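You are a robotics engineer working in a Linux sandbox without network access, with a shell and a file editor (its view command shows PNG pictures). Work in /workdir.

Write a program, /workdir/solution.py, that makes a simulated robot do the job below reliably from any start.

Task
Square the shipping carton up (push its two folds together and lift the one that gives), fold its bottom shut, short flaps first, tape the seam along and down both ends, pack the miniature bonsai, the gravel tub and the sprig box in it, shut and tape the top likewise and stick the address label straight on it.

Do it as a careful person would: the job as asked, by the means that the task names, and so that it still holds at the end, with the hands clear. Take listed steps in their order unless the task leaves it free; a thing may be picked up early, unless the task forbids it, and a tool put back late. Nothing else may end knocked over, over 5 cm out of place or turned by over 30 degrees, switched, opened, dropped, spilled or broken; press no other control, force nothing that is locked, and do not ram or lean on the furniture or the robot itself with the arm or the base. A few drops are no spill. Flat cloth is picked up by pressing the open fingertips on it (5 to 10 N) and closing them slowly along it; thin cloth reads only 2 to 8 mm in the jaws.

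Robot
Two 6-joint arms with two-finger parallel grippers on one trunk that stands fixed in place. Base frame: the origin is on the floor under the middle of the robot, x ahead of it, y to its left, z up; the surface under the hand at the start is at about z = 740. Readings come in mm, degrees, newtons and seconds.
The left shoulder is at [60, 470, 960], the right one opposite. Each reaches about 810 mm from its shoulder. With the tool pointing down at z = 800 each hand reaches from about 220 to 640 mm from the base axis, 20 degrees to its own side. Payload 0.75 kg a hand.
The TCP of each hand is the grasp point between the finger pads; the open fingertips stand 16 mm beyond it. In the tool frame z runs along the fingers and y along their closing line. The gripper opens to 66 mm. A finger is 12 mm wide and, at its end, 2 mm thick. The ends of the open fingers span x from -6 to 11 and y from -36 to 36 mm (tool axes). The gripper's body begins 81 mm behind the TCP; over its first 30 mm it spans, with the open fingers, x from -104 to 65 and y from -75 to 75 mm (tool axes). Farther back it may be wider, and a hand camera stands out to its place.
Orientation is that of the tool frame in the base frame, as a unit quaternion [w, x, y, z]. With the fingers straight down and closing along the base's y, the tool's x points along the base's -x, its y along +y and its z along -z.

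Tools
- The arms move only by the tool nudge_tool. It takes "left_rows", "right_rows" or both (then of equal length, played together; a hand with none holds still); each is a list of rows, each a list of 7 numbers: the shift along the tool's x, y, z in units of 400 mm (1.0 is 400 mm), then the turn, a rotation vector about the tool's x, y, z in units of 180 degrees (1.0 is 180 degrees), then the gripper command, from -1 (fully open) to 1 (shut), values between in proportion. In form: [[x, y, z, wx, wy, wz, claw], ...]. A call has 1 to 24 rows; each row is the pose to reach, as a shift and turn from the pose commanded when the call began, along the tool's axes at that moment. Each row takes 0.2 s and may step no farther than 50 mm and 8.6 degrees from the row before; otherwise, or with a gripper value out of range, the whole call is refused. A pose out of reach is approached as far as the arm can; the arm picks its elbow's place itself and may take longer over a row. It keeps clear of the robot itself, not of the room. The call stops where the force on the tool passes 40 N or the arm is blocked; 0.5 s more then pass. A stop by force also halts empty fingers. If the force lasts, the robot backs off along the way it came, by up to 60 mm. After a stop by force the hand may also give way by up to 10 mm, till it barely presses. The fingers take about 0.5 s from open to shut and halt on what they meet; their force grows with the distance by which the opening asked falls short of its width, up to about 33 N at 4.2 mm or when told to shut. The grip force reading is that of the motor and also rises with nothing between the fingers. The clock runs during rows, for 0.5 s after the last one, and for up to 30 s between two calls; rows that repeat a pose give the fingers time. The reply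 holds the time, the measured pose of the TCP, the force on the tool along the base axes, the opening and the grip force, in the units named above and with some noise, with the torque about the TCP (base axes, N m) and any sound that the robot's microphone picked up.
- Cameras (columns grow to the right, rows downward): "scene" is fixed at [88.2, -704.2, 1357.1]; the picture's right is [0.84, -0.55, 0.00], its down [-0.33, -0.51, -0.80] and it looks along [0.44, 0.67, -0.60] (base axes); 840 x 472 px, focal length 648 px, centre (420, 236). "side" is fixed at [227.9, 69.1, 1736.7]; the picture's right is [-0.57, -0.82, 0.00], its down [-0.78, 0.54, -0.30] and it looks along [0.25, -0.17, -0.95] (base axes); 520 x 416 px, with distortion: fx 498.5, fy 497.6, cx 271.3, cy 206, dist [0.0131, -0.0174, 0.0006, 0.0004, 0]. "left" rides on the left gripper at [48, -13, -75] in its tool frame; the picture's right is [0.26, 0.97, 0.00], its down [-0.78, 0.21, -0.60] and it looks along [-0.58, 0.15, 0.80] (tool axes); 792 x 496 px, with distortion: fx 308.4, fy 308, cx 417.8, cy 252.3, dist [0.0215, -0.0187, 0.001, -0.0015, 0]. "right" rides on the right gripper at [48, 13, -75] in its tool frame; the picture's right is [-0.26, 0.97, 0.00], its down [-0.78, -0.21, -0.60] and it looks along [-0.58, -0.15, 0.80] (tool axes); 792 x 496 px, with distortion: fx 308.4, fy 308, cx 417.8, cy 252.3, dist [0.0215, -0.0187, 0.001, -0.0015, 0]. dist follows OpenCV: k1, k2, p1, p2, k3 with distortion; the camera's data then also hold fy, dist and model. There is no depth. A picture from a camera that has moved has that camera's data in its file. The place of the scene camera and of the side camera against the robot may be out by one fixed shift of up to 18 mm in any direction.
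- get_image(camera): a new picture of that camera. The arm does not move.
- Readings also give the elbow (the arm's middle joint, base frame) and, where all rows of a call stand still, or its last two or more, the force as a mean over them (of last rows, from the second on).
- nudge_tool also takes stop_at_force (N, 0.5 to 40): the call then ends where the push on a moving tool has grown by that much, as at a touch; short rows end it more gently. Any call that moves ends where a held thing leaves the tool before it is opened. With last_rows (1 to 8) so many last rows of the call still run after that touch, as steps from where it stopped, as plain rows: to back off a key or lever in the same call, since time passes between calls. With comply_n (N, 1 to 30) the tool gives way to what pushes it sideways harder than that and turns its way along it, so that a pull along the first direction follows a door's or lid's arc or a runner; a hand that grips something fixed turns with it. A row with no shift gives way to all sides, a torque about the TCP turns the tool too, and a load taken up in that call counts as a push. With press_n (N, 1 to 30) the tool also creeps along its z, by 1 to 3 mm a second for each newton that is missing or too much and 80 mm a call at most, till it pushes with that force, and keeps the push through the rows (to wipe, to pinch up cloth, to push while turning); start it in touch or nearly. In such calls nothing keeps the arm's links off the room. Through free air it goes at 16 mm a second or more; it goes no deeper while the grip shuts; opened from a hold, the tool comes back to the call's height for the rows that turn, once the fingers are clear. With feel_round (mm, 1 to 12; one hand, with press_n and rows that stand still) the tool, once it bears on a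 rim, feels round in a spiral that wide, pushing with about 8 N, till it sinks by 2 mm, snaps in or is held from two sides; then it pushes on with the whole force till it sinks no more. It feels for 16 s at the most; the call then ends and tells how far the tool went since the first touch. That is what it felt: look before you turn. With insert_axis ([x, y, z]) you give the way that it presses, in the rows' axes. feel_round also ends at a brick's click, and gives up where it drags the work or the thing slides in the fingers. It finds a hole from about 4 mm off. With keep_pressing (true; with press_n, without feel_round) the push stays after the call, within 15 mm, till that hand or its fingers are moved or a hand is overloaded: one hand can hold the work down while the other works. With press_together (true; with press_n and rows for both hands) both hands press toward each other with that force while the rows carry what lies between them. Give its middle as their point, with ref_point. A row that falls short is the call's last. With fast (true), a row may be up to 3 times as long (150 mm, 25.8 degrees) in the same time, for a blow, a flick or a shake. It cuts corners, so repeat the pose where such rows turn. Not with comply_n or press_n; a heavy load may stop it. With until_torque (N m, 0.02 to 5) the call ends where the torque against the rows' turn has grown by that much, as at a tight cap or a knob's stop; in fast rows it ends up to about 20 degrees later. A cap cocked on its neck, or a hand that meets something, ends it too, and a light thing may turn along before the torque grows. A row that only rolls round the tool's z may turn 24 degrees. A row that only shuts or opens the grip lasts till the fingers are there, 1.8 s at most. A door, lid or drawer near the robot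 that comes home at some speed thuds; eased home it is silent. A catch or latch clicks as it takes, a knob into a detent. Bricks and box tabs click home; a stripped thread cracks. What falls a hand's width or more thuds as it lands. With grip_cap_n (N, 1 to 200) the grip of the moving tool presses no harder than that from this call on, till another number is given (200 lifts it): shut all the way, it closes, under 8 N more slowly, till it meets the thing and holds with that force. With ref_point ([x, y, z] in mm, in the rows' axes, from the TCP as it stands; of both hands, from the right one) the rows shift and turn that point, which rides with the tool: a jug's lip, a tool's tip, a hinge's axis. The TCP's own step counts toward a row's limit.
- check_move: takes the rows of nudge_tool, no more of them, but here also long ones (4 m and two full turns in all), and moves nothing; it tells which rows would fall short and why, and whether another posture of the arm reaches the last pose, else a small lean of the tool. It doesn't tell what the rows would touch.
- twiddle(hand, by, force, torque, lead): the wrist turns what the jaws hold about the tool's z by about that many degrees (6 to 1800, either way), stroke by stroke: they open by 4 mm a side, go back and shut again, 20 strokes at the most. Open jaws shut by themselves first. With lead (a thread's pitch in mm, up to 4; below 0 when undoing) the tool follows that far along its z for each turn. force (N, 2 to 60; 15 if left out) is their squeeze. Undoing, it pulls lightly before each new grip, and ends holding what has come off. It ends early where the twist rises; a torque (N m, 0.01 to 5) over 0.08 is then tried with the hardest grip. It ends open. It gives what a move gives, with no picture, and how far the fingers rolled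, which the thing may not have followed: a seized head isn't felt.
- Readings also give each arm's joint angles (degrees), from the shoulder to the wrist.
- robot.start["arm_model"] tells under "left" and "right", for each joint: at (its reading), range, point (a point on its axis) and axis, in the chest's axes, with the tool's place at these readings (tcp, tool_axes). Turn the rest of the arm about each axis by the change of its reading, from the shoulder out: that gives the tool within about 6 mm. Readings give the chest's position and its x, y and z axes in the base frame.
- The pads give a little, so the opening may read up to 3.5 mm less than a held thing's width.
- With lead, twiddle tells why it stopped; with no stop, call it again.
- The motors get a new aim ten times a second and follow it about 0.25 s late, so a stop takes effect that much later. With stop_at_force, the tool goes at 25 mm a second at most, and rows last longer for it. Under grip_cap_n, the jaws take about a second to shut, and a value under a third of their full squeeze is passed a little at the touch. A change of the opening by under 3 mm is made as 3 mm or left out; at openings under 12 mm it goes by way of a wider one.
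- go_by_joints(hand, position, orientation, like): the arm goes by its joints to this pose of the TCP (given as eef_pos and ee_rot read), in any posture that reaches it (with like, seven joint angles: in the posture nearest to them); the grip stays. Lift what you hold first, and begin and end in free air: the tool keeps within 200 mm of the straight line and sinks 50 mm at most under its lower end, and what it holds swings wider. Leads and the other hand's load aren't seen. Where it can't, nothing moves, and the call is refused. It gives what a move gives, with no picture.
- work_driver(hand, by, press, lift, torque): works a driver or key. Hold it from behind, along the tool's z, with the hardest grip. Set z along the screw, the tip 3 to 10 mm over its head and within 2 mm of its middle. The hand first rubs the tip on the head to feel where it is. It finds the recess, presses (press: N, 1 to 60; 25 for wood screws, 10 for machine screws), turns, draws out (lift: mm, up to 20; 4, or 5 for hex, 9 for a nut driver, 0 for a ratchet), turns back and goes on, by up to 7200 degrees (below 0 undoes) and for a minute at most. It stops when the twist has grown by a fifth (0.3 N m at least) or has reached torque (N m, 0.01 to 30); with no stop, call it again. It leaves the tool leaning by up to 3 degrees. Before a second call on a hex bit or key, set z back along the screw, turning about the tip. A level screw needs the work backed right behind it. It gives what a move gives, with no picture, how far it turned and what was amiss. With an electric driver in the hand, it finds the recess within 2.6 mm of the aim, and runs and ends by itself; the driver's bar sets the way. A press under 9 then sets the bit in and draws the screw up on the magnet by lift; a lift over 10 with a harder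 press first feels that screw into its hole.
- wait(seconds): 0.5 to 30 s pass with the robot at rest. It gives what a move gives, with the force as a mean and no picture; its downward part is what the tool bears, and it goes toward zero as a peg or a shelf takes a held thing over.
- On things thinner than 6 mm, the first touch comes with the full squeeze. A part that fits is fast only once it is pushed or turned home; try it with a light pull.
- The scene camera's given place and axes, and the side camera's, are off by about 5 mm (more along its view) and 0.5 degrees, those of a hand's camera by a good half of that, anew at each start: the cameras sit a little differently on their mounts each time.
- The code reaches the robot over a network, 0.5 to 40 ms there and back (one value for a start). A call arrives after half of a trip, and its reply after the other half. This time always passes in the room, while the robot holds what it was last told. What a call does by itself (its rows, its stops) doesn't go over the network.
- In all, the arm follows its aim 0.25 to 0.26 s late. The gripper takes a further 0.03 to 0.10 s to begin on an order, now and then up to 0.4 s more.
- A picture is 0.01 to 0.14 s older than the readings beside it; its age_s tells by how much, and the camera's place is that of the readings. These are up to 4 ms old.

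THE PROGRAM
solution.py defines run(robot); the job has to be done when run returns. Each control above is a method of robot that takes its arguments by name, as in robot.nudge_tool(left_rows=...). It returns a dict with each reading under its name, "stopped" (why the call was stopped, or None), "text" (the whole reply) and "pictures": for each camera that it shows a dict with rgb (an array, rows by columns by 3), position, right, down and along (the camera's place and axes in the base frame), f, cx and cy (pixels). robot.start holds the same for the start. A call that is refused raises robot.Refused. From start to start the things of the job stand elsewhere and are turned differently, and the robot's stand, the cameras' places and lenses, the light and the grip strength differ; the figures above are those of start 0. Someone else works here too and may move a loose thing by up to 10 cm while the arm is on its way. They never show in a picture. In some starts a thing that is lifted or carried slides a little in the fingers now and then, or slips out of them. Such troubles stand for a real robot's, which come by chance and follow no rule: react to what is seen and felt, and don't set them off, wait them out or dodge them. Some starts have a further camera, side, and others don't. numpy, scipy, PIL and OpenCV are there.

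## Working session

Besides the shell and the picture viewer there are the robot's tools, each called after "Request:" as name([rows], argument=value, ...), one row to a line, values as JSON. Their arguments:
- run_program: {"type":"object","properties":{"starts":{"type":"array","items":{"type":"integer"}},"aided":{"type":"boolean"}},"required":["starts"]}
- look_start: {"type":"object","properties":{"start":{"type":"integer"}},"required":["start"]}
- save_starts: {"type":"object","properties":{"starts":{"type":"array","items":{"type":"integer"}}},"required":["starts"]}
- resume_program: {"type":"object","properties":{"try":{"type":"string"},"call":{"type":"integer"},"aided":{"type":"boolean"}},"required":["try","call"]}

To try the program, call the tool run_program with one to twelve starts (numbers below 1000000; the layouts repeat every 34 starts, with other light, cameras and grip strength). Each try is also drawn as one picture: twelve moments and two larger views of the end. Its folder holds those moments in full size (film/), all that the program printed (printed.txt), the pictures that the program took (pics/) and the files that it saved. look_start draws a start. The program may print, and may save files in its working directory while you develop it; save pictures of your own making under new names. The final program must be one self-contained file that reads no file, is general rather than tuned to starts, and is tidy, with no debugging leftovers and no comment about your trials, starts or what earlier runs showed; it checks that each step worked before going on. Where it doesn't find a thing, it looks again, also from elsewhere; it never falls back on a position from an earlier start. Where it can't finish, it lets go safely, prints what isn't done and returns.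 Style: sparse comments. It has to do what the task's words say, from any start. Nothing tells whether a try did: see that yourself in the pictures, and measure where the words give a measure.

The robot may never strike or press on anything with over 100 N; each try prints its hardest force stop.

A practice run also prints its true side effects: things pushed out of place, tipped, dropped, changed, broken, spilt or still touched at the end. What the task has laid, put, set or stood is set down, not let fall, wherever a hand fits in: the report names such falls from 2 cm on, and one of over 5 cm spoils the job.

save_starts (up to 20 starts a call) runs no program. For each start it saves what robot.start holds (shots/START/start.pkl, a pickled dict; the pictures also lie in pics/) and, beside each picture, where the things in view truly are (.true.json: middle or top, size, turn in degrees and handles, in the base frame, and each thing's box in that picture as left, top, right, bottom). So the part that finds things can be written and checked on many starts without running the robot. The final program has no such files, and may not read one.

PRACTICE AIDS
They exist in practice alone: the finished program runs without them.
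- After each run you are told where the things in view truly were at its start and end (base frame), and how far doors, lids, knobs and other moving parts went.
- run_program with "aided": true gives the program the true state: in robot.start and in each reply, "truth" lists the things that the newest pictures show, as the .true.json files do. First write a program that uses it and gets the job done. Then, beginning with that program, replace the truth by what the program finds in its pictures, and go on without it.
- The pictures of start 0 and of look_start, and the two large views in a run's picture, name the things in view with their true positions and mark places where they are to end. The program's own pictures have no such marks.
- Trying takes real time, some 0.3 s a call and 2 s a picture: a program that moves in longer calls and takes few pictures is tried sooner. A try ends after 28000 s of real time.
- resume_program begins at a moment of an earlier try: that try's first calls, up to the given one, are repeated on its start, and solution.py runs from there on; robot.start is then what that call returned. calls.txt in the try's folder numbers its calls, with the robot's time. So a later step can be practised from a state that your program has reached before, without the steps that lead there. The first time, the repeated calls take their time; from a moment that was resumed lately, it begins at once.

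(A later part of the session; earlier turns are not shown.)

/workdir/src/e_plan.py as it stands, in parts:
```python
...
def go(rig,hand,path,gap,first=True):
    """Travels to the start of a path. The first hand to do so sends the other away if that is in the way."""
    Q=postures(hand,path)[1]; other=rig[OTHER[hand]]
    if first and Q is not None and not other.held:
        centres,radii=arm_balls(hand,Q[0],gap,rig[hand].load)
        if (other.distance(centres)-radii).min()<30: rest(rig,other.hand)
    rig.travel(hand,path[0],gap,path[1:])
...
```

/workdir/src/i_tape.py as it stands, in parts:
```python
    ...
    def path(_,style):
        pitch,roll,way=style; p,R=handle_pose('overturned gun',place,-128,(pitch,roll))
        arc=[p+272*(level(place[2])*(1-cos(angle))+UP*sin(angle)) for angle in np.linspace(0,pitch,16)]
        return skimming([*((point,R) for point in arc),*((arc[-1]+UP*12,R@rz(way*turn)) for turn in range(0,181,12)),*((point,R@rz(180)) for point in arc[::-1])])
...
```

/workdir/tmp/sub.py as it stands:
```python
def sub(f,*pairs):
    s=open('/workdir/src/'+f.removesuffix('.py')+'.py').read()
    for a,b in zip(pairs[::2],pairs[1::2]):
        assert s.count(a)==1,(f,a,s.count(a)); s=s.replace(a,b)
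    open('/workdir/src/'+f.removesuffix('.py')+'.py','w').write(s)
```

```bash
cd /workdir; sed -n '1,125p' src/i_tape.py
```

```text
#: Taping
ROLLER=np.array([144,-50,0.])
GUN_GRIP=np.array([-42,-17,2,46,0,0.])
GUN_BALLS=np.array([(-130,-17,0,20),(-90,-17,0,20),(41,10,0,62),(100,-20,0,35),(140,-40,0,32)],float)
GUN_FLEX=4.9
ON_TOP=Carton.TOP+12
ON_END=125.5
def tool_on_gun(grip):
    """The tool's pose in the gun's axes, from the grip's position, pitch, roll and yaw."""
    return grip[:3],rz(grip[5])@rx(grip[4])@orient(0,grip[3],180)
def gun_at(pose,grip): (p,R),(q,Q)=pose,tool_on_gun(grip); return p-R@Q.T@q,R@Q.T
def gun_pose(carton,grip,u,z,swing,v=0.):
    """The tool's pose with the roller at a point and the gun swung about the roller's axis."""
    ahead,side=carton.d*cos(swing)-UP*sin(swing),carton.d*sin(swing)+UP*cos(swing); G=np.stack([ahead,side,cross(ahead,side)],1); p,R=tool_on_gun(grip)
    return carton.at(u,v,z)+G@(p-ROLLER),G@R
def stroke_path(carton,grip): return [gun_pose(carton,grip,*key) for key in((150,92,118),(142,12,141),(103,ON_TOP,124),(-10,ON_TOP,90),(-104,ON_TOP,54),(-134,ON_TOP+5,33),(-126,10,32))]
def stroke_move(pitch): return Move('right',lambda carton,_:stroke_path(carton,np.r_[GUN_GRIP[:3],pitch,0,0]),skip=('tape gun',))
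STROKE_MOVES=[stroke_move(33),stroke_move(48)]
def gun_grasp(place,style,up=0.):
    p,R=tool_on_gun(np.array([-42,-17,2,*style,0]))
    return spot(place,29+up)+rz(place[2])@p,rz(place[2])@R
def gun_move(place):
    styles=sorted(product(range(45,86,5),(0,-6,6,-12,12,-18,18)),key=lambda style:2*abs(style[0]-51)+abs(style[1]))
    return Move('right',lambda _,style:[gun_grasp(place,style,up) for up in(80,0,150)],styles,50,GUNS,3)
def gun_style(rig,place): return gun_move(place).best(rig,rig.carton,2)[1]
def close_on_handle(rig,pose,force=200):
    rig.move('right',*above(pose,35)); rig.settle('right'); rig.move('right',*pose,step=12); rig.settle('right'); rig.grip(['right'],0,5+4*(force<30),force); DBG('opening',rig['right'].opening)
    if not 10<rig['right'].opening<30: rig.grip(['right'],50); raise Trouble('the tape gun was missed')
def hold_gun(rig,grip):
    p,R=tool_on_gun(grip); rig.gun=grip; rig['right'].hold('tape gun',np.c_[(GUN_BALLS[:,:3]-p)@R,GUN_BALLS[:,3]])
def see_grip(rig):
    """Sees how the gun sits in the fingers, which give under its weight and under a push."""
    pose=rig['right'].pose; parts=[(kind,prism-UP*29) for kind,prism in THINGS['tape gun'].parts]; view,=rig.look('right'); view.balls=view.balls[:0]
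    grip,share,_=fit([view],lambda grip:placed(parts,*gun_at(pose,grip)),rig.gun*[1,1,1,1,0,1],(3,2,2,8,.3,4),(60,40,20,10,5,4),4.)
    if share<.35: raise Trouble('the tape gun does not sit in the hand')
    hold_gun(rig,grip)
def take_gun(rig):
    place,style=close_in(rig,'right','tape gun',lambda place:gun_style(rig,place),lambda place,style:gun_move(place).path(None,style),50); DBG('gun',place,style,TRUE('tape gun'))
    close_on_handle(rig,gun_grasp(place,style)); hold_gun(rig,np.r_[GUN_GRIP[:3],style[0]-6,0,0]); del rig.things['tape gun']
    if rig.gun_home is None or 'tape gun' not in rig.astray and norm((place-rig.gun_home)[:2])>35: rig.gun_home=place
    rig.astray.add('tape gun'); rig['right'].exert(UP*3); rig.move('right',*gun_grasp(place,style,90),step=12); see_grip(rig); DBG('grip',rig.gun); rig.move('right',*gun_grasp(place,style,150),step=15)
def put_gun(rig):
    """Lays the tape gun down where it was taken from, unless it lies there."""
    right=rig['right']; place=rig.gun_home
    if 'tape gun' not in rig.astray: return
    if not right.held: take_gun(rig)
    style=gun_style(rig,place); rig.travel('right',gun_grasp(place,style,150),None,[gun_grasp(place,style)]); right.exert(UP*3); rig.move('right',*gun_grasp(place,style,30),step=15); rig.settle('right')
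    right.exert(); rig.move('right',*gun_grasp(place,style,-2),step=8); right.hold(None); rig.grip(['right'],46); note(rig,'tape gun',place); rig.move('right',*gun_grasp(place,style,80))
    if not locate(rig,rig.look('right','scene'),'tape gun',place): find(rig,'tape gun',('right',))
    off=rig.places['tape gun']-place; DBG('gun back',off,TRUE('tape gun'))
    if norm(off[:2])>28 or abs(off[2])>15: raise Trouble('the tape gun is not back in its place')
    rig.astray.remove('tape gun')
def handle_pose(name,place,x,style): return spot(place,28)+rz(place[2])@[x,17 if name=='overturned gun' else -17,0],orient(place[2],*style)
def skimming(poses): return [above(poses[0],80),*poses,above(poses[-1],80)]
def slide_move(name,place,way):
    shares=np.linspace(0,1,int(max(norm(way[:2])/15,abs(way[2])/6))+2)
    return Move('right',lambda _,style:skimming([handle_pose(name,place+way*t,-68,style) for t in shares]),list(product((90,75,105,62,118),(180,0))),50,GUNS,99)
def tow_move(name,place,way):
    """Fingertips pressed on the roll draw the gun along, or pull it over if it stands on edge."""
    start=spot(place,58)+rz(place[2])@[37,5,0]; gap=50
    if name in ON_EDGE: start=spot(place,54)+rz(place[2])@THINGS[name].parts[1][1].mean((0,1))+unit(way)*10; gap=14
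    head=bearing(start-shoulder('right')); shares=np.linspace(0,1,int(norm(way)/10)+2)
    return Move('right',lambda _,style:skimming([(*by_tip(start+way*t,orient(head,*style)),gap) for t in shares]),list(product((70,55,85,40),(0,180))),50,GUNS,99)
def press_on_roll(rig,pose):
    rig.move('right',*above(pose,12)); rig.settle('right'); rig['right'].exert(-UP*7); rig.move('right',*pose,step=5)
def roll_move(place):
    """Raises the handle's end until the gun hangs in line with the fingers, rolls it half round and lowers it."""
    def path(_,style):
        pitch,roll,way=style; p,R=handle_pose('overturned gun',place,-128,(pitch,roll))
        arc=[p+272*(level(place[2])*(1-cos(angle))+UP*sin(angle)) for angle in np.linspace(0,pitch,16)]
        return skimming([*((point,R) for point in arc),*((arc[-1]+UP*12,R@rz(way*turn)) for turn in range(0,181,12)),*((point,R@rz(180)) for point in arc[::-1])])
    return Move('right',path,list(product((62,70,55),(180,0),(1,-1))),50,GUNS,99)
def workable(rig,name,place):
    """Whether a gun lying there can be rolled over or, if it is the right way up, be taken for taping."""
    rating,style=(gun_move if name=='tape gun' else roll_move)(place).best(rig,rig.carton,2)
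    return rating>0 and(name!='tape gun' or style[0]<=55)
def righting(rig,name,place):
    """The next thing to do with a fallen gun: lay it flat, roll it over, or bring it nearer to a better place. Returns the path, the way to take hold and the goal."""
    if name=='overturned gun' and workable(rig,name,place): move=roll_move(place); return move.path(None,move.best(rig,rig.carton,2)[1]),partial(close_on_handle,force=14),place
    outline=corners(THINGS[name].parts)[::3]; x,y,head=rig.gun_home
    def room(way): return min(block_gap(thing,outline@rz((place+way)[2]).T+spot(place+way)).min() for other,thing in rig.things.items() if other not in GUNS)
    whole=[np.r_[goal[:2]-place[:2],wrap(goal[2]-place[2])] for goal in map(np.array,product((min(x,510),470),(y,-545),(head,30,-30))) if workable(rig,name,goal)]
    whole+=[way-[0,0,360*np.sign(way[2])] for way in whole]+[way*[1,1,.5] for way in whole]
    turning=[way*share for share in(1,.6,.3) for way in whole]; straight=[way*[1,1,0] for way in turning if norm(way[:2])>20]
    if name in ON_EDGE: turning,straight=[],sorted((level(place[2]+side)*80 for side in(-90,90)),key=lambda way:norm((place+way-rig.gun_home)[:2]))+straight
    for way,mover,take_hold in[*((way,slide_move,close_on_handle) for way in turning),*((way,tow_move,press_on_roll) for way in straight)]:
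        if min(room(way*t) for t in np.linspace(0,1,12))<min(5,room(0*way)-3): continue
        move=mover(name,place,way); rating,style=move.best(rig,rig.carton,2)
        if rating>-1: return move.path(None,style),take_hold,place+way
    raise Trouble('the fallen tape gun is out of reach')
def right_gun(rig):
    """Gets a gun that has fallen to where it can be taken, and the right way up."""
    for _ in range(9):
        name=known_as(rig,'tape gun')
        if name=='tape gun' and workable(rig,name,rig.places[name]): return
        place,_=close_in(rig,'right',name,lambda place:righting(rig,name,place),lambda place,planned:planned[0],50); path,take_hold,goal=righting(rig,name,place); DBG('right gun',name,place,goal)
        take_hold(rig,path[1]); del rig.things[name]; rig.places['tape gun']=goal
        rig.play({'right':path[2:-1]}); rig['right'].exert(); rig.grip(['right'],50); rig.move('right',*path[-1]); find(rig,'tape gun',('right',))
    raise Trouble('the tape gun does not lie where it can be taken')
class Stroke:
    """Leads the gun's roller through keys: u, z, the gun's swing, and the push along u and z."""
    def __init__(self,rig,key): self.rig,self.key=rig,key; self.trim=self.torque=self.seen_under=np.zeros(3); rig.heard=''
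    @property
    def rips(self): return self.rig.heard.count('rip')
    @property
    def flex(self): return spin((self.torque-self.seen_under)*GUN_FLEX)
    @property
    def roller(self):
        carton=self.rig.carton; p,R=self.rig['right'].pose; centre,axes=gun_at((p,self.flex.T@R),self.rig.gun)
        return (centre+axes@ROLLER-carton.mid)@rz(carton.head)
    def look(self):
        see_grip(self.rig); self.seen_under=self.torque; DBG(self.key,'rol',self.roller,'grip',self.rig.gun,'trim',self.trim,'rips',self.rips,'snap'*('snap' in self.rig.heard))
    def through(self,*keys,step=7.):
        rig=self.rig; carton,right=rig.carton,rig['right']; keys=np.array([self.key,*keys],float); self.key=keys[-1]; steps=np.abs(np.diff(keys,axis=0))
        rows=np.r_[0,np.cumsum(np.max([norm(steps[:,:2],axis=1)/step,steps[:,2]/4,norm(steps[:,3:],axis=1)/4.1],0)+1e-6)]; marks=np.linspace(0,rows[-1],int(rows[-1])+2)[1:]
        for u,z,swing,along,upward in zip(*(np.interp(marks,rows,column) for column in keys.T)):
            p,R=gun_pose(carton,rig.gun,u,z,swing); force=carton.d*along+UP*upward; self.torque=cross(carton.at(u,0,z)-p,force)/1000; free=[along==0,True,upward==0]
            right.exert(force+UP*3,self.torque); rig.play({'right':[(p+rz(carton.head)@(self.trim*free),self.flex@R)]})
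            self.trim=np.clip(self.trim+.4*([u,0,z]-self.roller),-8,8)*free
            if norm(right.miss)>26: raise Trouble('the tape gun is stuck')
    def land(self,way,target,outward,normal):
        """The strip must go on right behind an edge, so the roller is set down there with care. Tells whether it did."""
        before=self.rips; swing=way[-1][2]; outward,normal=np.array(outward),np.array(normal)
        for inward in(0,6):
```

```bash
cd /workdir/tmp; cat > e4.py <<'E'
from sub import *
sub('i_tape.py',"""        take_hold(rig,path[1]); del rig.things[name]""","""        go(rig,'right',path,50); take_hold(rig,path[1]); del rig.things[name]""")
E
python3 e4.py; cd ..; ./bd
```

```text
(no output)
```

Request:
run_program(starts=[210,213,214,215,216,217,218,219,220,221,222,223], aided=true)

```text
start 210: the program ran to its end; ended at 1304 s after 1114 calls; force stops 0; side effects: none; picture: runs/127_start210/film.png
truly, at the start (base frame, mm): shipping carton middle [355.0, -157.0, 742.0], turned -102.0 degrees; miniature bonsai middle [377.0, 239.0, 783.0], turned -178.0 degrees; shipping carton inside top [307.0, -147.0, 818.0], turned -102.0 degrees; gravel tub middle [410.0, 136.0, 771.0], turned -123.0 degrees; sprig box middle [400.0, 27.0, 757.0], turned 110.0 degrees; address label middle [513.0, 216.0, 815.0], turned -109.0 degrees; shipping carton left wall middle [362.0, -123.0, 748.0], turned to 2.0 degrees (shut 90.0, open 0.0); shipping carton left bottom flap middle [274.0, -105.0, 748.0], turned to 0.0 degrees (shut 90.0, open 0.0); shipping carton front bottom flap middle [263.0, -138.0, 742.0], turned to 0.0 degrees (shut 90.0, open 0.0); shipping carton left top flap middle [450.0, -142.0, 748.0], turned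 to 0.0 degrees (shut 90.0, open 0.0); shipping carton back wall middle [324.0, -304.0, 751.0], turned to 178.0 degrees (shut 90.0, open 0.0); shipping carton front top flap middle [447.0, -177.0, 742.0], turned to 0.0 degrees (shut 90.0, open 0.0); shipping carton back bottom flap middle [233.0, -285.0, 751.0], turned to 0.0 degrees (shut 90.0, open 0.0); shipping carton back top flap middle [416.0, -323.0, 751.0], turned to 0.0 degrees (shut 90.0, open 0.0); label feeder middle [537.0, 207.0, 777.0], turned -109.0 degrees; leaflet middle [713.0, -123.0, 873.0], turned -86.0 degrees
truly, at the end (base frame, mm): shipping carton middle [441.0, -124.0, 797.0], turned -50.0 degrees; miniature bonsai middle [389.0, -182.0, 786.0], turned -15.0 degrees; gravel tub middle [435.0, -230.0, 778.0], turned -4.0 degrees; sprig box middle [339.0, -128.0, 765.0], turned 127.0 degrees; address label middle [366.0, -186.0, 855.0], turned -139.0 degrees; shipping carton right top flap middle [430.0, -231.0, 849.0], turned to 89.9 degrees (shut 90.0, open 0.0); shipping carton back top flap middle [353.0, -200.0, 853.0], turned to 90.3 degrees (shut 90.0, open 0.0); shipping carton back wall middle [324.0, -224.0, 797.0], turned to 90.6 degrees (shut 90.0, open 0.0); shipping carton right wall middle [455.0, -260.0, 797.0], turned to 89.4 degrees (shut 90.0, open 0.0); red tape gun middle [470.0, -509.0, 769.0], turned 19.0 degrees; shipping carton front top flap middle [412.0, -149.0, 853.0], turned to 90.2 degrees (shut 90.0, open 0.0); shipping carton left top flap middle [335.0, -118.0, 849.0], turned to 90.0 degrees (shut 90.0, open 0.0); shipping carton back bottom flap middle [353.0, -200.0, 742.0], turned to 90.0 degrees (shut 90.0, open 0.0); label feeder middle [537.0, 207.0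, 777.0], turned -109.0 degrees; shipping carton front bottom flap middle [412.0, -149.0, 742.0], turned to 90.0 degrees (shut 90.0, open 0.0); shipping carton left wall middle [310.0, -89.0, 797.0], turned to 89.4 degrees (shut 90.0, open 0.0)
truly, parts that move: shipping carton left wall turns from 90 (shut) to 0 (open) degrees: 2 at the start, 2 to 135 on the way, 89.4 at the end; shipping carton left bottom flap turns from 90 (shut) to 0 (open) degrees: 0 at the start, -0.1 to 141.2 on the way, 89.7 at the end; shipping carton front bottom flap turns from 90 (shut) to 0 (open) degrees: 0 at the start, -4.3 to 90.3 on the way, 90 at the end; shipping carton left top flap turns from 90 (shut) to 0 (open) degrees: 0 at the start, -6.1 to 141 on the way, 90 at the end; shipping carton back wall turns from 90 (shut) to 0 (open) degrees: 178 at the start, 45 to 178 on the way, 90.6 at the end; shipping carton front top flap turns from 90 (shut) to 0 (open) degrees: 0 at the start, -45.1 to 90.3 on the way, 90.2 at the end; shipping carton back bottom flap turns from 90 (shut) to 0 (open) degrees: 0 at the start, -5.2 to 90.3 on the way, 90 at the end; shipping carton back top flap turns from 90 (shut) to 0 (open) degrees: 0 at the start, -44.9 to 90.3 on the way, 90.3 at the end

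start 213: the program ran to its end; ended at 1358 s after 1184 calls; force stops 0; side effects: none; picture: runs/127_start213/film.png
truly, at the start (base frame, mm): shipping carton middle [361.0, -143.0, 742.0], turned -88.0 degrees; miniature bonsai middle [442.0, 59.0, 783.0], turned 154.0 degrees; shipping carton inside top [311.0, -145.0, 818.0], turned -88.0 degrees; gravel tub middle [336.0, 252.0, 771.0], turned -30.0 degrees; sprig box middle [339.0, 126.0, 757.0], turned -158.0 degrees; address label middle [506.0, 202.0, 815.0], turned -100.0 degrees; shipping carton back wall middle [367.0, -293.0, 751.0], turned to 178.0 degrees (shut 90.0, open 0.0); label feeder middle [531.0, 197.0, 777.0], turned -100.0 degrees; shipping carton left wall middle [360.0, -108.0, 748.0], turned to 2.0 degrees (shut 90.0, open 0.0); shipping carton back bottom flap middle [273.0, -297.0, 751.0], turned to 0.0 degrees (shut 90.0, open 0.0); shipping carton back top flap middle [460.0, -290.0, 751.0], turned to 0.0 degrees (shut 90.0, open 0.0); shipping carton front bottom flap middle [267.0, -147.0, 742.0], turned to 0.0 degrees (shut 90.0, open 0.0); shipping carton front top flap middle [455.0, -140.0, 742.0], turned to 0.0 degrees (shut 90.0, open 0.0); shipping carton left bottom flap middle [270.0, -112.0, 748.0], turned to 0.0 degrees (shut 90.0, open 0.0); shipping carton left top flap middle [450.0, -105.0, 748.0], turned to 0.0 degrees (shut 90.0, open 0.0); red tape gun middle [511.0, -498.0, 769.0], turned 8.0 degrees
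truly, at the end (base frame, mm): shipping carton middle [433.0, -114.0, 797.0], turned -46.0 degrees; miniature bonsai middle [389.0, -176.0, 788.0], turned -19.0 degrees; shipping carton inside top [377.0, -167.0, 748.0], turned -46.0 degrees; gravel tub middle [433.0, -223.0, 778.0], turned 146.0 degrees; sprig box middle [333.0, -124.0, 765.0], turned 132.0 degrees; address label middle [360.0, -176.0, 855.0], turned -136.0 degrees; shipping carton right top flap middle [428.0, -221.0, 849.0], turned to 89.9 degrees (shut 90.0, open 0.0); shipping carton back top flap middle [350.0, -195.0, 853.0], turned to 90.0 degrees (shut 90.0, open 0.0); shipping carton back wall middle [323.0, -221.0, 797.0], turned to 90.6 degrees (shut 90.0, open 0.0); shipping carton right wall middle [455.0, -248.0, 797.0], turned to 89.4 degrees (shut 90.0, open 0.0); shipping carton front top flap middle [405.0, -140.0, 853.0], turned to 90.2 degrees (shut 90.0, open 0.0); red tape gun middle [519.0, -498.0, 769.0], turned 8.0 degrees; shipping carton left top flap middle [327.0, -114.0, 849.0], turned to 89.9 degrees (shut 90.0, open 0.0); shipping carton back bottom flap middle [350.0, -195.0, 742.0], turned to 90.0 degrees (shut 90.0, open 0.0); label feeder middle [531.0, 197.0, 777.0], turned -100.0 degrees; shipping carton front bottom flap middle [405.0, -140.0, 742.0], turned to 90.0 degrees (shut 90.0, open 0.0)
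truly, parts that move: shipping carton back wall turns from 90 (shut) to 0 (open) degrees: 178 at the start, 45.5 to 178 on the way, 90.6 at the end; shipping carton left wall turns from 90 (shut) to 0 (open) degrees: 2 at the start, 2 to 134.5 on the way, 89.4 at the end; shipping carton back bottom flap turns from 90 (shut) to 0 (open) degrees: 0 at the start, -6.5 to 90.3 on the way, 90 at the end; shipping carton back top flap turns from 90 (shut) to 0 (open) degrees: 0 at the start, -44.4 to 90 on the way, 90 at the end; shipping carton front bottom flap turns from 90 (shut) to 0 (open) degrees: 0 at the start, -3.4 to 90.3 on the way, 90 at the end; shipping carton front top flap turns from 90 (shut) to 0 (open) degrees: 0 at the start, -44.3 to 90.3 on the way, 90.2 at the end; shipping carton left bottom flap turns from 90 (shut) to 0 (open) degrees: 0 at the start, 0 to 140.7 on the way, 89.7 at the end; shipping carton left top flap turns from 90 (shut) to 0 (open) degrees: 0 at the start, 0 to 141 on the way, 89.9 at the end

start 214: the program ran to its end; ended at 1292 s after 1104 calls; force stops 0; side effects: none; picture: runs/127_start214/film.png
truly, at the start (base frame, mm): shipping carton middle [461.0, -112.0, 742.0], turned -60.0 degrees; miniature bonsai middle [484.0, 84.0, 783.0], turned 89.0 degrees; shipping carton inside top [418.0, -136.0, 818.0], turned -60.0 degrees; gravel tub middle [493.0, 175.0, 771.0], turned 119.0 degrees; sprig box middle [388.0, 175.0, 757.0], turned -105.0 degrees; address label middle [647.0, 114.0, 815.0], turned -65.0 degrees; shipping carton left bottom flap middle [366.0, -126.0, 748.0], turned to 0.0 degrees (shut 90.0, open 0.0); shipping carton front bottom flap middle [380.0, -158.0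, 742.0], turned to 0.0 degrees (shut 90.0, open 0.0); shipping carton left wall middle [444.0, -81.0, 748.0], turned to 2.0 degrees (shut 90.0, open 0.0); shipping carton back bottom flap middle [454.0, -289.0, 751.0], turned to 0.0 degrees (shut 90.0, open 0.0); shipping carton left top flap middle [522.0, -37.0, 748.0], turned to 0.0 degrees (shut 90.0, open 0.0); label feeder middle [670.0, 125.0, 777.0], turned -65.0 degrees; shipping carton back wall middle [535.0, -242.0, 751.0], turned to 178.0 degrees (shut 90.0, open 0.0); shipping carton right bottom flap middle [474.0, -317.0, 744.0], turned to -0.0 degrees (shut 90.0, open 0.0); shipping carton front top flap middle [543.0, -66.0, 742.0], turned to 0.0 degrees (shut 90.0, open 0.0); shipping carton right wall middle [553.0, -273.0, 744.0], turned to 2.0 degrees (shut 90.0, open 0.0)
truly, at the end (base frame, mm): miniature bonsai middle [391.0, -176.0, 788.0], turned -87.0 degrees; gravel tub middle [437.0, -226.0, 778.0], turned -115.0 degrees; sprig box middle [341.0, -122.0, 765.0], turned 131.0 degrees; address label middle [366.0, -181.0, 855.0], turned -137.0 degrees; shipping carton right top flap middle [430.0, -222.0, 849.0], turned to 90.0 degrees (shut 90.0, open 0.0); shipping carton back top flap middle [353.0, -193.0, 853.0], turned to 90.3 degrees (shut 90.0, open 0.0); shipping carton back wall middle [324.0, -219.0, 797.0], turned to 90.6 degrees (shut 90.0, open 0.0); shipping carton right wall middle [456.0, -250.0, 797.0], turned to 89.4 degrees (shut 90.0, open 0.0); shipping carton front top flap middle [409.0, -140.0, 853.0], turned to 90.3 degrees (shut 90.0, open 0.0); shipping carton left top flap middle [332.0, -112.0, 849.0], turned to 90.0 degrees (shut 90.0, open 0.0); red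 tape gun middle [545.0, -494.0, 769.0], turned 6.0 degrees; shipping carton back bottom flap middle [353.0, -193.0, 742.0], turned to 90.0 degrees (shut 90.0, open 0.0); shipping carton front bottom flap middle [409.0, -140.0, 742.0], turned to 90.0 degrees (shut 90.0, open 0.0); shipping carton left wall middle [306.0, -84.0, 797.0], turned to 89.4 degrees (shut 90.0, open 0.0); shipping carton left bottom flap middle [332.0, -112.0, 745.0], turned to 89.7 degrees (shut 90.0, open 0.0)
truly, parts that move: shipping carton left bottom flap turns from 90 (shut) to 0 (open) degrees: 0 at the start, 0 to 141.2 on the way, 89.7 at the end; shipping carton front bottom flap turns from 90 (shut) to 0 (open) degrees: 0 at the start, -4.8 to 90.3 on the way, 90 at the end; shipping carton left wall turns from 90 (shut) to 0 (open) degrees: 2 at the start, 2 to 135 on the way, 89.4 at the end; shipping carton back bottom flap turns from 90 (shut) to 0 (open) degrees: 0 at the start, -5.3 to 90.3 on the way, 90 at the end; shipping carton left top flap turns from 90 (shut) to 0 (open) degrees: 0 at the start, 0 to 141.6 on the way, 90 at the end; shipping carton back wall turns from 90 (shut) to 0 (open) degrees: 178 at the start, 45 to 178 on the way, 90.6 at the end; shipping carton right bottom flap turns from 90 (shut) to 0 (open) degrees: -0 at the start, -0 to 137.2 on the way, 89.7 at the end; shipping carton front top flap turns from 90 (shut) to 0 (open) degrees: 0 at the start, -46.2 to 90.3 on the way, 90.3 at the end

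start 215: the program ran to its end; ended at 121 s after 122 calls; force stops 0; side effects: none; picture: runs/127_start215/film.png
truly, at the start (base frame, mm): shipping carton middle [500.0, -5.0, 742.0], turned -90.0 degrees; miniature bonsai middle [369.0, 172.0, 783.0], turned -42.0 degrees; shipping carton inside top [450.0, -5.0, 818.0], turned -90.0 degrees; gravel tub middle [516.0, 314.0, 771.0], turned -155.0 degrees; sprig box middle [372.0, 273.0, 757.0], turned 162.0 degrees; address label middle [605.0, 270.0, 815.0], turned -90.0 degrees; shipping carton front bottom flap middle [406.0, -5.0, 742.0], turned to 0.0 degrees (shut 90.0, open 0.0); shipping carton back bottom flap middle [406.0, -155.0, 751.0], turned to 0.0 degrees (shut 90.0, open 0.0); shipping carton left bottom flap middle [410.0, 30.0, 748.0], turned to 0.0 degrees (shut 90.0, open 0.0); shipping carton back wall middle [500.0, -155.0, 751.0], turned to 178.0 degrees (shut 90.0, open 0.0); shipping carton left wall middle [500.0, 30.0, 748.0], turned to 2.0 degrees (shut 90.0, open 0.0); shipping carton front top flap middle [594.0, -5.0, 742.0], turned to 0.0 degrees (shut 90.0, open 0.0); shipping carton left top flap middle [590.0, 30.0, 748.0], turned to 0.0 degrees (shut 90.0, open 0.0); shipping carton back top flap middle [594.0, -155.0, 751.0], turned to 0.0 degrees (shut 90.0, open 0.0); label feeder middle [631.0, 270.0, 777.0], turned -90.0 degrees; red tape gun middle [514.0, -406.0, 769.0], turned 10.0 degrees
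truly, at the end (base frame, mm): shipping carton middle [500.0, -5.0, 742.0], turned -90.0 degrees; miniature bonsai middle [369.0, 172.0, 783.0], turned -42.0 degrees; shipping carton inside top [450.0, -5.0, 818.0], turned -90.0 degrees; gravel tub middle [516.0, 314.0, 771.0], turned -155.0 degrees; sprig box middle [372.0, 273.0, 757.0], turned 162.0 degrees; address label middle [605.0, 270.0, 815.0], turned -90.0 degrees; red tape gun middle [514.0, -406.0, 769.0], turned 10.0 degrees; shipping carton right bottom flap middle [410.0, -190.0, 744.0], turned to -0.0 degrees (shut 90.0, open 0.0); shipping carton back bottom flap middle [406.0, -155.0, 751.0], turned to 0.0 degrees (shut 90.0, open 0.0); shipping carton right wall middle [500.0, -190.0, 744.0], turned to 2.0 degrees (shut 90.0, open 0.0); label feeder middle [631.0, 270.0, 777.0], turned -90.0 degrees; shipping carton back wall middle [500.0, -155.0, 751.0], turned to 178.0 degrees (shut 90.0, open 0.0)
truly, parts that move: shipping carton front bottom flap turns from 90 (shut) to 0 (open) degrees: 0 at the start, 0 to 0 on the way, 0 at the end; shipping carton back bottom flap turns from 90 (shut) to 0 (open) degrees: 0 at the start, 0 to 0 on the way, 0 at the end; shipping carton left bottom flap turns from 90 (shut) to 0 (open) degrees: 0 at the start, 0 to 0 on the way, 0 at the end; shipping carton back wall turns from 90 (shut) to 0 (open) degrees: 178 at the start, 178 to 178 on the way, 178 at the end; shipping carton left wall turns from 90 (shut) to 0 (open) degrees: 2 at the start, 2 to 2 on the way, 2 at the end; shipping carton front top flap turns from 90 (shut) to 0 (open) degrees: 0 at the start, 0 to 0 on the way, 0 at the end; shipping carton left top flap turns from 90 (shut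) to 0 (open) degrees: 0 at the start, 0 to 0 on the way, 0 at the end; shipping carton back top flap turns from 90 (shut) to 0 (open) degrees: 0 at the start, 0 to 0 on the way, 0 at the end

start 216: the program ran to its end; ended at 1262 s after 1053 calls; force stops 0; side effects: none; picture: runs/127_start216/film.png
truly, at the start (base frame, mm): shipping carton middle [382.0, -193.0, 742.0], turned -58.0 degrees; miniature bonsai middle [443.0, 36.0, 783.0], turned -106.0 degrees; shipping carton inside top [340.0, -219.0, 818.0], turned -58.0 degrees; gravel tub middle [455.0, 123.0, 771.0], turned -158.0 degrees; sprig box middle [337.0, 117.0, 757.0], turned -10.0 degrees; address label middle [597.0, 153.0, 815.0], turned -120.0 degrees; shipping carton left top flap middle [440.0, -116.0, 748.0], turned to 0.0 degrees (shut 90.0, open 0.0); shipping carton left wall middle [364.0, -163.0, 748.0], turned to 2.0 degrees (shut 90.0, open 0.0); shipping carton front top flap middle [462.0, -144.0, 742.0], turned to 0.0 degrees (shut 90.0, open 0.0); shipping carton left bottom flap middle [287.0, -211.0, 748.0], turned to 0.0 degrees (shut 90.0, open 0.0); label feeder middle [620.0, 140.0, 777.0], turned -120.0 degrees; shipping carton front bottom flap middle [302.0, -243.0, 742.0], turned to 0.0 degrees (shut 90.0, open 0.0); shipping carton back bottom flap middle [381.0, -370.0, 751.0], turned to 0.0 degrees (shut 90.0, open 0.0); shipping carton back wall middle [461.0, -321.0, 751.0], turned to 178.0 degrees (shut 90.0, open 0.0); shipping carton right bottom flap middle [403.0, -398.0, 744.0], turned to -0.0 degrees (shut 90.0, open 0.0); shipping carton right wall middle [480.0, -351.0, 744.0], turned to 2.0 degrees (shut 90.0, open 0.0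)
truly, at the end (base frame, mm): shipping carton middle [437.0, -107.0, 797.0], turned -47.0 degrees; miniature bonsai middle [394.0, -170.0, 788.0], turned 82.0 degrees; shipping carton inside top [381.0, -159.0, 748.0], turned -47.0 degrees; gravel tub middle [437.0, -217.0, 778.0], turned -7.0 degrees; sprig box middle [337.0, -117.0, 765.0], turned -50.0 degrees; address label middle [363.0, -171.0, 855.0], turned -137.0 degrees; shipping carton right top flap middle [431.0, -213.0, 849.0], turned to 90.0 degrees (shut 90.0, open 0.0); shipping carton back top flap middle [353.0, -186.0, 853.0], turned to 90.3 degrees (shut 90.0, open 0.0); shipping carton back wall middle [325.0, -212.0, 797.0], turned to 90.5 degrees (shut 90.0, open 0.0); shipping carton right wall middle [457.0, -241.0, 797.0], turned to 89.5 degrees (shut 90.0, open 0.0); red tape gun middle [471.0, -536.0, 769.0], turned 24.0 degrees; shipping carton front top flap middle [409.0, -132.0, 853.0], turned to 90.2 degrees (shut 90.0, open 0.0); shipping carton left top flap middle [331.0, -105.0, 849.0], turned to 90.0 degrees (shut 90.0, open 0.0); shipping carton back bottom flap middle [353.0, -186.0, 742.0], turned to 90.0 degrees (shut 90.0, open 0.0); shipping carton front bottom flap middle [409.0, -132.0, 742.0], turned to 90.0 degrees (shut 90.0, open 0.0); shipping carton left wall middle [305.0, -77.0, 797.0], turned to 89.5 degrees (shut 90.0, open 0.0)
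truly, parts that move: shipping carton left top flap turns from 90 (shut) to 0 (open) degrees: 0 at the start, 0 to 140.9 on the way, 90 at the end; shipping carton left wall turns from 90 (shut) to 0 (open) degrees: 2 at the start, 2 to 133.7 on the way, 89.5 at the end; shipping carton front top flap turns from 90 (shut) to 0 (open) degrees: 0 at the start, -45.2 to 90.3 on the way, 90.2 at the end; shipping carton left bottom flap turns from 90 (shut) to 0 (open) degrees: 0 at the start, 0 to 140.7 on the way, 89.7 at the end; shipping carton front bottom flap turns from 90 (shut) to 0 (open) degrees: 0 at the start, -4.3 to 90.3 on the way, 90 at the end; shipping carton back bottom flap turns from 90 (shut) to 0 (open) degrees: 0 at the start, -6.1 to 90.3 on the way, 90 at the end; shipping carton back wall turns from 90 (shut) to 0 (open) degrees: 178 at the start, 46.3 to 178 on the way, 90.5 at the end; shipping carton right bottom flap turns from 90 (shut) to 0 (open) degrees: -0 at the start, -3 to 138.6 on the way, 89.7 at the end

start 217: the program ran to its end; ended at 1288 s after 1100 calls; force stops 0; side effects: none; picture: runs/127_start217/film.png
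truly, at the start (base frame, mm): miniature bonsai middle [481.0, 183.0, 783.0], turned -5.0 degrees; shipping carton inside top [453.0, -19.0, 818.0], turned -97.0 degrees; gravel tub middle [566.0, 172.0, 771.0], turned -169.0 degrees; sprig box middle [383.0, 285.0, 757.0], turned 50.0 degrees; address label middle [536.0, 313.0, 815.0], turned -61.0 degrees; shipping carton back bottom flap middle [391.0, -162.0, 751.0], turned to 0.0 degrees (shut 90.0, open 0.0); shipping carton right bottom flap middle [391.0, -198.0, 744.0], turned to -0.0 degrees (shut 90.0, open 0.0); shipping carton front bottom flap middle [409.0, -13.0, 742.0], turned to 0.0 degrees (shut 90.0, open 0.0); shipping carton left bottom flap middle [417.0, 21.0, 748.0], turned to 0.0 degrees (shut 90.0, open 0.0); shipping carton back wall middle [485.0, -173.0, 751.0], turned to 178.0 degrees (shut 90.0, open 0.0); shipping carton right wall middle [481.0, -208.0, 744.0], turned to 2.0 degrees (shut 90.0, open 0.0); shipping carton left wall middle [506.0, 11.0, 748.0], turned to 2.0 degrees (shut 90.0, open 0.0); label feeder middle [559.0, 326.0, 777.0], turned -61.0 degrees; shipping carton back top flap middle [578.0, -184.0, 751.0], turned to 0.0 degrees (shut 90.0, open 0.0); shipping carton right top flap middle [570.0, -218.0, 744.0], turned to -0.0 degrees (shut 90.0, open 0.0); shipping carton front top flap middle [595.0, -35.0, 742.0], turned to 0.0 degrees (shut 90.0, open 0.0)
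truly, at the end (base frame, mm): miniature bonsai middle [386.0, -169.0, 788.0], turned 156.0 degrees; gravel tub middle [432.0, -217.0, 778.0], turned -73.0 degrees; sprig box middle [333.0, -115.0, 765.0], turned -51.0 degrees; address label middle [361.0, -172.0, 855.0], turned -139.0 degrees; shipping carton right top flap middle [425.0, -215.0, 849.0], turned to 90.0 degrees (shut 90.0, open 0.0); shipping carton back top flap middle [348.0, -185.0, 853.0], turned to 90.3 degrees (shut 90.0, open 0.0); shipping carton back wall middle [319.0, -210.0, 797.0], turned to 90.6 degrees (shut 90.0, open 0.0); shipping carton right wall middle [450.0, -243.0, 797.0], turned to 89.5 degrees (shut 90.0, open 0.0); shipping carton front top flap middle [405.0, -133.0, 853.0], turned to 90.3 degrees (shut 90.0, open 0.0); label feeder middle [559.0, 326.0, 777.0], turned -61.0 degrees; shipping carton left top flap middle [328.0, -103.0, 849.0], turned to 90.0 degrees (shut 90.0, open 0.0); shipping carton back bottom flap middle [348.0, -185.0, 742.0], turned to 90.0 degrees (shut 90.0, open 0.0); red tape gun middle [590.0, -396.0, 769.0], turned -1.0 degrees; shipping carton front bottom flap middle [405.0, -133.0, 742.0], turned to 90.0 degrees (shut 90.0, open 0.0); shipping carton left wall middle [303.0, -75.0, 797.0], turned to 89.5 degrees (shut 90.0, open 0.0); shipping carton left bottom flap middle [328.0, -103.0, 745.0], turned to 89.7 degrees (shut 90.0, open 0.0)
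truly, parts that move: shipping carton back bottom flap turns from 90 (shut) to 0 (open) degrees: 0 at the start, -3.9 to 90.3 on the way, 90 at the end; shipping carton right bottom flap turns from 90 (shut) to 0 (open) degrees: -0 at the start, -2.2 to 141.5 on the way, 89.7 at the end; shipping carton front bottom flap turns from 90 (shut) to 0 (open) degrees: 0 at the start, -5 to 90.3 on the way, 90 at the end; shipping carton left bottom flap turns from 90 (shut) to 0 (open) degrees: 0 at the start, -1 to 141.2 on the way, 89.7 at the end; shipping carton back wall turns from 90 (shut) to 0 (open) degrees: 178 at the start, 45.2 to 178 on the way, 90.6 at the end; shipping carton right wall turns from 90 (shut) to 0 (open) degrees: 2 at the start, 2 to 134.8 on the way, 89.5 at the end; shipping carton left wall turns from 90 (shut) to 0 (open) degrees: 2 at the start, 2 to 134.8 on the way, 89.5 at the end; shipping carton back top flap turns from 90 (shut) to 0 (open) degrees: 0 at the start, -45.2 to 90.3 on the way, 90.3 at the end

start 218: the program ran to its end; ended at 1279 s after 1088 calls; force stops 0; side effects: none; picture: runs/127_start218/film.png
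truly, at the start (base frame, mm): shipping carton middle [476.0, -144.0, 742.0], turned -72.0 degrees; miniature bonsai middle [618.0, -74.0, 783.0], turned 147.0 degrees; shipping carton inside top [429.0, -160.0, 818.0], turned -72.0 degrees; gravel tub middle [438.0, 86.0, 771.0], turned 43.0 degrees; sprig box middle [326.0, 23.0, 757.0], turned -81.0 degrees; address label middle [595.0, 84.0, 815.0], turned -74.0 degrees; shipping carton left bottom flap middle [380.0, -139.0, 748.0], turned to 0.0 degrees (shut 90.0, open 0.0); shipping carton left wall middle [465.0, -111.0, 748.0], turned to 2.0 degrees (shut 90.0, open 0.0); shipping carton front bottom flap middle [387.0, -174.0, 742.0], turned to 0.0 degrees (shut 90.0, open 0.0); shipping carton left top flap middle [550.0, -82.0, 748.0], turned to 0.0 degrees (shut 90.0, open 0.0); shipping carton back bottom flap middle [434.0, -316.0, 751.0], turned to 0.0 degrees (shut 90.0, open 0.0); label feeder middle [620.0, 91.0, 777.0], turned -74.0 degrees; shipping carton right bottom flap middle [449.0, -348.0, 744.0], turned to -0.0 degrees (shut 90.0, open 0.0); shipping carton back wall middle [523.0, -286.0, 751.0], turned to 178.0 degrees (shut 90.0, open 0.0); shipping carton front top flap middle [565.0, -114.0, 742.0], turned to 0.0 degrees (shut 90.0, open 0.0); shipping carton right wall middle [534.0, -320.0, 744.0], turned to 2.0 degrees (shut 90.0, open 0.0)
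truly, at the end (base frame, mm): shipping carton middle [429.0, -120.0, 797.0], turned -49.0 degrees; miniature bonsai middle [381.0, -179.0, 788.0], turned -22.0 degrees; shipping carton inside top [371.0, -170.0, 748.0], turned -49.0 degrees; gravel tub middle [423.0, -228.0, 778.0], turned -146.0 degrees; sprig box middle [332.0, -122.0, 765.0], turned -49.0 degrees; address label middle [354.0, -186.0, 855.0], turned -140.0 degrees; shipping carton right top flap middle [419.0, -226.0, 849.0], turned to 89.9 degrees (shut 90.0, open 0.0); shipping carton back top flap middle [342.0, -196.0, 853.0], turned to 90.3 degrees (shut 90.0, open 0.0); shipping carton back wall middle [313.0, -220.0, 797.0], turned to 90.5 degrees (shut 90.0, open 0.0); shipping carton right wall middle [444.0, -255.0, 797.0], turned to 89.5 degrees (shut 90.0, open 0.0); shipping carton front top flap middle [400.0, -145.0, 853.0], turned to 90.2 degrees (shut 90.0, open 0.0); red tape gun middle [488.0, -571.0, 769.0], turned 24.0 degrees; shipping carton left top flap middle [324.0, -114.0, 849.0], turned to 90.0 degrees (shut 90.0, open 0.0); shipping carton back bottom flap middle [342.0, -196.0, 742.0], turned to 90.0 degrees (shut 90.0, open 0.0); shipping carton front bottom flap middle [400.0, -145.0, 742.0], turned to 90.0 degrees (shut 90.0, open 0.0); shipping carton left wall middle [299.0, -85.0, 797.0], turned to 89.5 degrees (shut 90.0, open 0.0)
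truly, parts that move: shipping carton left bottom flap turns from 90 (shut) to 0 (open) degrees: 0 at the start, 0 to 141.4 on the way, 89.7 at the end; shipping carton left wall turns from 90 (shut) to 0 (open) degrees: 2 at the start, 2 to 135 on the way, 89.5 at the end; shipping carton front bottom flap turns from 90 (shut) to 0 (open) degrees: 0 at the start, -3.7 to 90.3 on the way, 90 at the end; shipping carton left top flap turns from 90 (shut) to 0 (open) degrees: 0 at the start, -0.5 to 141.4 on the way, 90 at the end; shipping carton back bottom flap turns from 90 (shut) to 0 (open) degrees: 0 at the start, -6.4 to 90.3 on the way, 90 at the end; shipping carton right bottom flap turns from 90 (shut) to 0 (open) degrees: -0 at the start, -0 to 141.1 on the way, 89.7 at the end; shipping carton back wall turns from 90 (shut) to 0 (open) degrees: 178 at the start, 45 to 178 on the way, 90.5 at the end; shipping carton front top flap turns from 90 (shut) to 0 (open) degrees: 0 at the start, -45.1 to 90.3 on the way, 90.2 at the end

start 219: the program ran to its end; ended at 1261 s after 1108 calls; force stops 0; side effects: none; picture: runs/127_start219/film.png
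truly, at the start (base frame, mm): shipping carton middle [394.0, -117.0, 742.0], turned -85.0 degrees; miniature bonsai middle [432.0, 63.0, 783.0], turned 2.0 degrees; shipping carton inside top [345.0, -122.0, 818.0], turned -85.0 degrees; gravel tub middle [539.0, 153.0, 771.0], turned -123.0 degrees; sprig box middle [383.0, 191.0, 757.0], turned 101.0 degrees; address label middle [660.0, 99.0, 815.0], turned -98.0 degrees; shipping carton left bottom flap middle [301.0, -90.0, 748.0], turned to 0.0 degrees (shut 90.0, open 0.0); shipping carton front bottom flap middle [301.0, -126.0, 742.0], turned to 0.0 degrees (shut 90.0, open 0.0); shipping carton left wall middle [391.0, -82.0, 748.0], turned to 2.0 degrees (shut 90.0, open 0.0); shipping carton back bottom flap middle [314.0, -275.0, 751.0], turned to 0.0 degrees (shut 90.0, open 0.0); shipping carton back wall middle [407.0, -267.0, 751.0], turned to 178.0 degrees (shut 90.0, open 0.0); shipping carton right bottom flap middle [321.0, -309.0, 744.0], turned to -0.0 degrees (shut 90.0, open 0.0); shipping carton left top flap middle [481.0, -74.0, 748.0], turned to 0.0 degrees (shut 90.0, open 0.0); shipping carton right wall middle [410.0, -302.0, 744.0], turned to 2.0 degrees (shut 90.0, open 0.0); shipping carton front top flap middle [488.0, -109.0, 742.0], turned to 0.0 degrees (shut 90.0, open 0.0); shipping carton back top flap middle [501.0, -258.0, 751.0], turned to 0.0 degrees (shut 90.0, open 0.0)
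truly, at the end (base frame, mm): shipping carton middle [434.0, -121.0, 797.0], turned -49.0 degrees; miniature bonsai middle [388.0, -182.0, 788.0], turned 174.0 degrees; gravel tub middle [434.0, -232.0, 778.0], turned -68.0 degrees; sprig box middle [334.0, -128.0, 765.0], turned 130.0 degrees; address label middle [359.0, -183.0, 855.0], turned -139.0 degrees; shipping carton right top flap middle [424.0, -227.0, 849.0], turned to 90.0 degrees (shut 90.0, open 0.0); shipping carton back top flap middle [347.0, -197.0, 853.0], turned to 90.3 degrees (shut 90.0, open 0.0); shipping carton back wall middle [318.0, -222.0, 797.0], turned to 90.5 degrees (shut 90.0, open 0.0); shipping carton right wall middle [449.0, -256.0, 797.0], turned to 89.5 degrees (shut 90.0, open 0.0); shipping carton front top flap middle [405.0, -146.0, 853.0], turned to 90.2 degrees (shut 90.0, open 0.0); red tape gun middle [508.0, -512.0, 769.0], turned -5.0 degrees; shipping carton left top flap middle [328.0, -116.0, 849.0], turned to 90.0 degrees (shut 90.0, open 0.0); shipping carton back bottom flap middle [347.0, -197.0, 742.0], turned to 90.0 degrees (shut 90.0, open 0.0); shipping carton front bottom flap middle [405.0, -146.0, 742.0], turned to 90.0 degrees (shut 90.0, open 0.0); shipping carton left wall middle [303.0, -87.0, 797.0], turned to 89.5 degrees (shut 90.0, open 0.0); shipping carton left bottom flap middle [328.0, -116.0, 745.0], turned to 89.7 degrees (shut 90.0, open 0.0)
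truly, parts that move: shipping carton left bottom flap turns from 90 (shut) to 0 (open) degrees: 0 at the start, 0 to 141.1 on the way, 89.7 at the end; shipping carton front bottom flap turns from 90 (shut) to 0 (open) degrees: 0 at the start, -4.4 to 90.3 on the way, 90 at the end; shipping carton left wall turns from 90 (shut) to 0 (open) degrees: 2 at the start, 2 to 134.1 on the way, 89.5 at the end; shipping carton back bottom flap turns from 90 (shut) to 0 (open) degrees: 0 at the start, -5.8 to 90.3 on the way, 90 at the end; shipping carton back wall turns from 90 (shut) to 0 (open) degrees: 178 at the start, 45.9 to 178 on the way, 90.5 at the end; shipping carton right bottom flap turns from 90 (shut) to 0 (open) degrees: -0 at the start, -3.3 to 140.8 on the way, 89.7 at the end; shipping carton left top flap turns from 90 (shut) to 0 (open) degrees: 0 at the start, -0.5 to 141.2 on the way, 90 at the end; shipping carton right wall turns from 90 (shut) to 0 (open) degrees: 2 at the start, 2 to 134.1 on the way, 89.5 at the end

start 220: the program ran to its end; ended at 1412 s after 1216 calls; force stops 0; side effects: none; picture: runs/127_start220/film.png
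truly, at the start (base frame, mm): shipping carton middle [483.0, -195.0, 742.0], turned -93.0 degrees; miniature bonsai middle [435.0, 8.0, 783.0], turned -175.0 degrees; shipping carton inside top [433.0, -192.0, 818.0], turned -93.0 degrees; gravel tub middle [527.0, 232.0, 771.0], turned -67.0 degrees; sprig box middle [350.0, 42.0, 757.0], turned 79.0 degrees; address label middle [572.0, 60.0, 815.0], turned -103.0 degrees; label feeder middle [597.0, 54.0, 777.0], turned -103.0 degrees; shipping carton left bottom flap middle [395.0, -155.0, 748.0], turned to 0.0 degrees (shut 90.0, open 0.0); shipping carton front bottom flap middle [389.0, -190.0, 742.0], turned to 0.0 degrees (shut 90.0, open 0.0); shipping carton back bottom flap middle [382.0, -340.0, 751.0], turned to 0.0 degrees (shut 90.0, open 0.0); shipping carton left wall middle [485.0, -160.0, 748.0], turned to 2.0 degrees (shut 90.0, open 0.0); shipping carton right bottom flap middle [385.0, -375.0, 744.0], turned to -0.0 degrees (shut 90.0, open 0.0); shipping carton back wall middle [476.0, -344.0, 751.0], turned to 178.0 degrees (shut 90.0, open 0.0); shipping carton right wall middle [474.0, -380.0, 744.0], turned to 2.0 degrees (shut 90.0, open 0.0); shipping carton left top flap middle [574.0, -164.0, 748.0], turned to 0.0 degrees (shut 90.0, open 0.0); shipping carton front top flap middle [577.0, -199.0, 742.0], turned to 0.0 degrees (shut 90.0, open 0.0)
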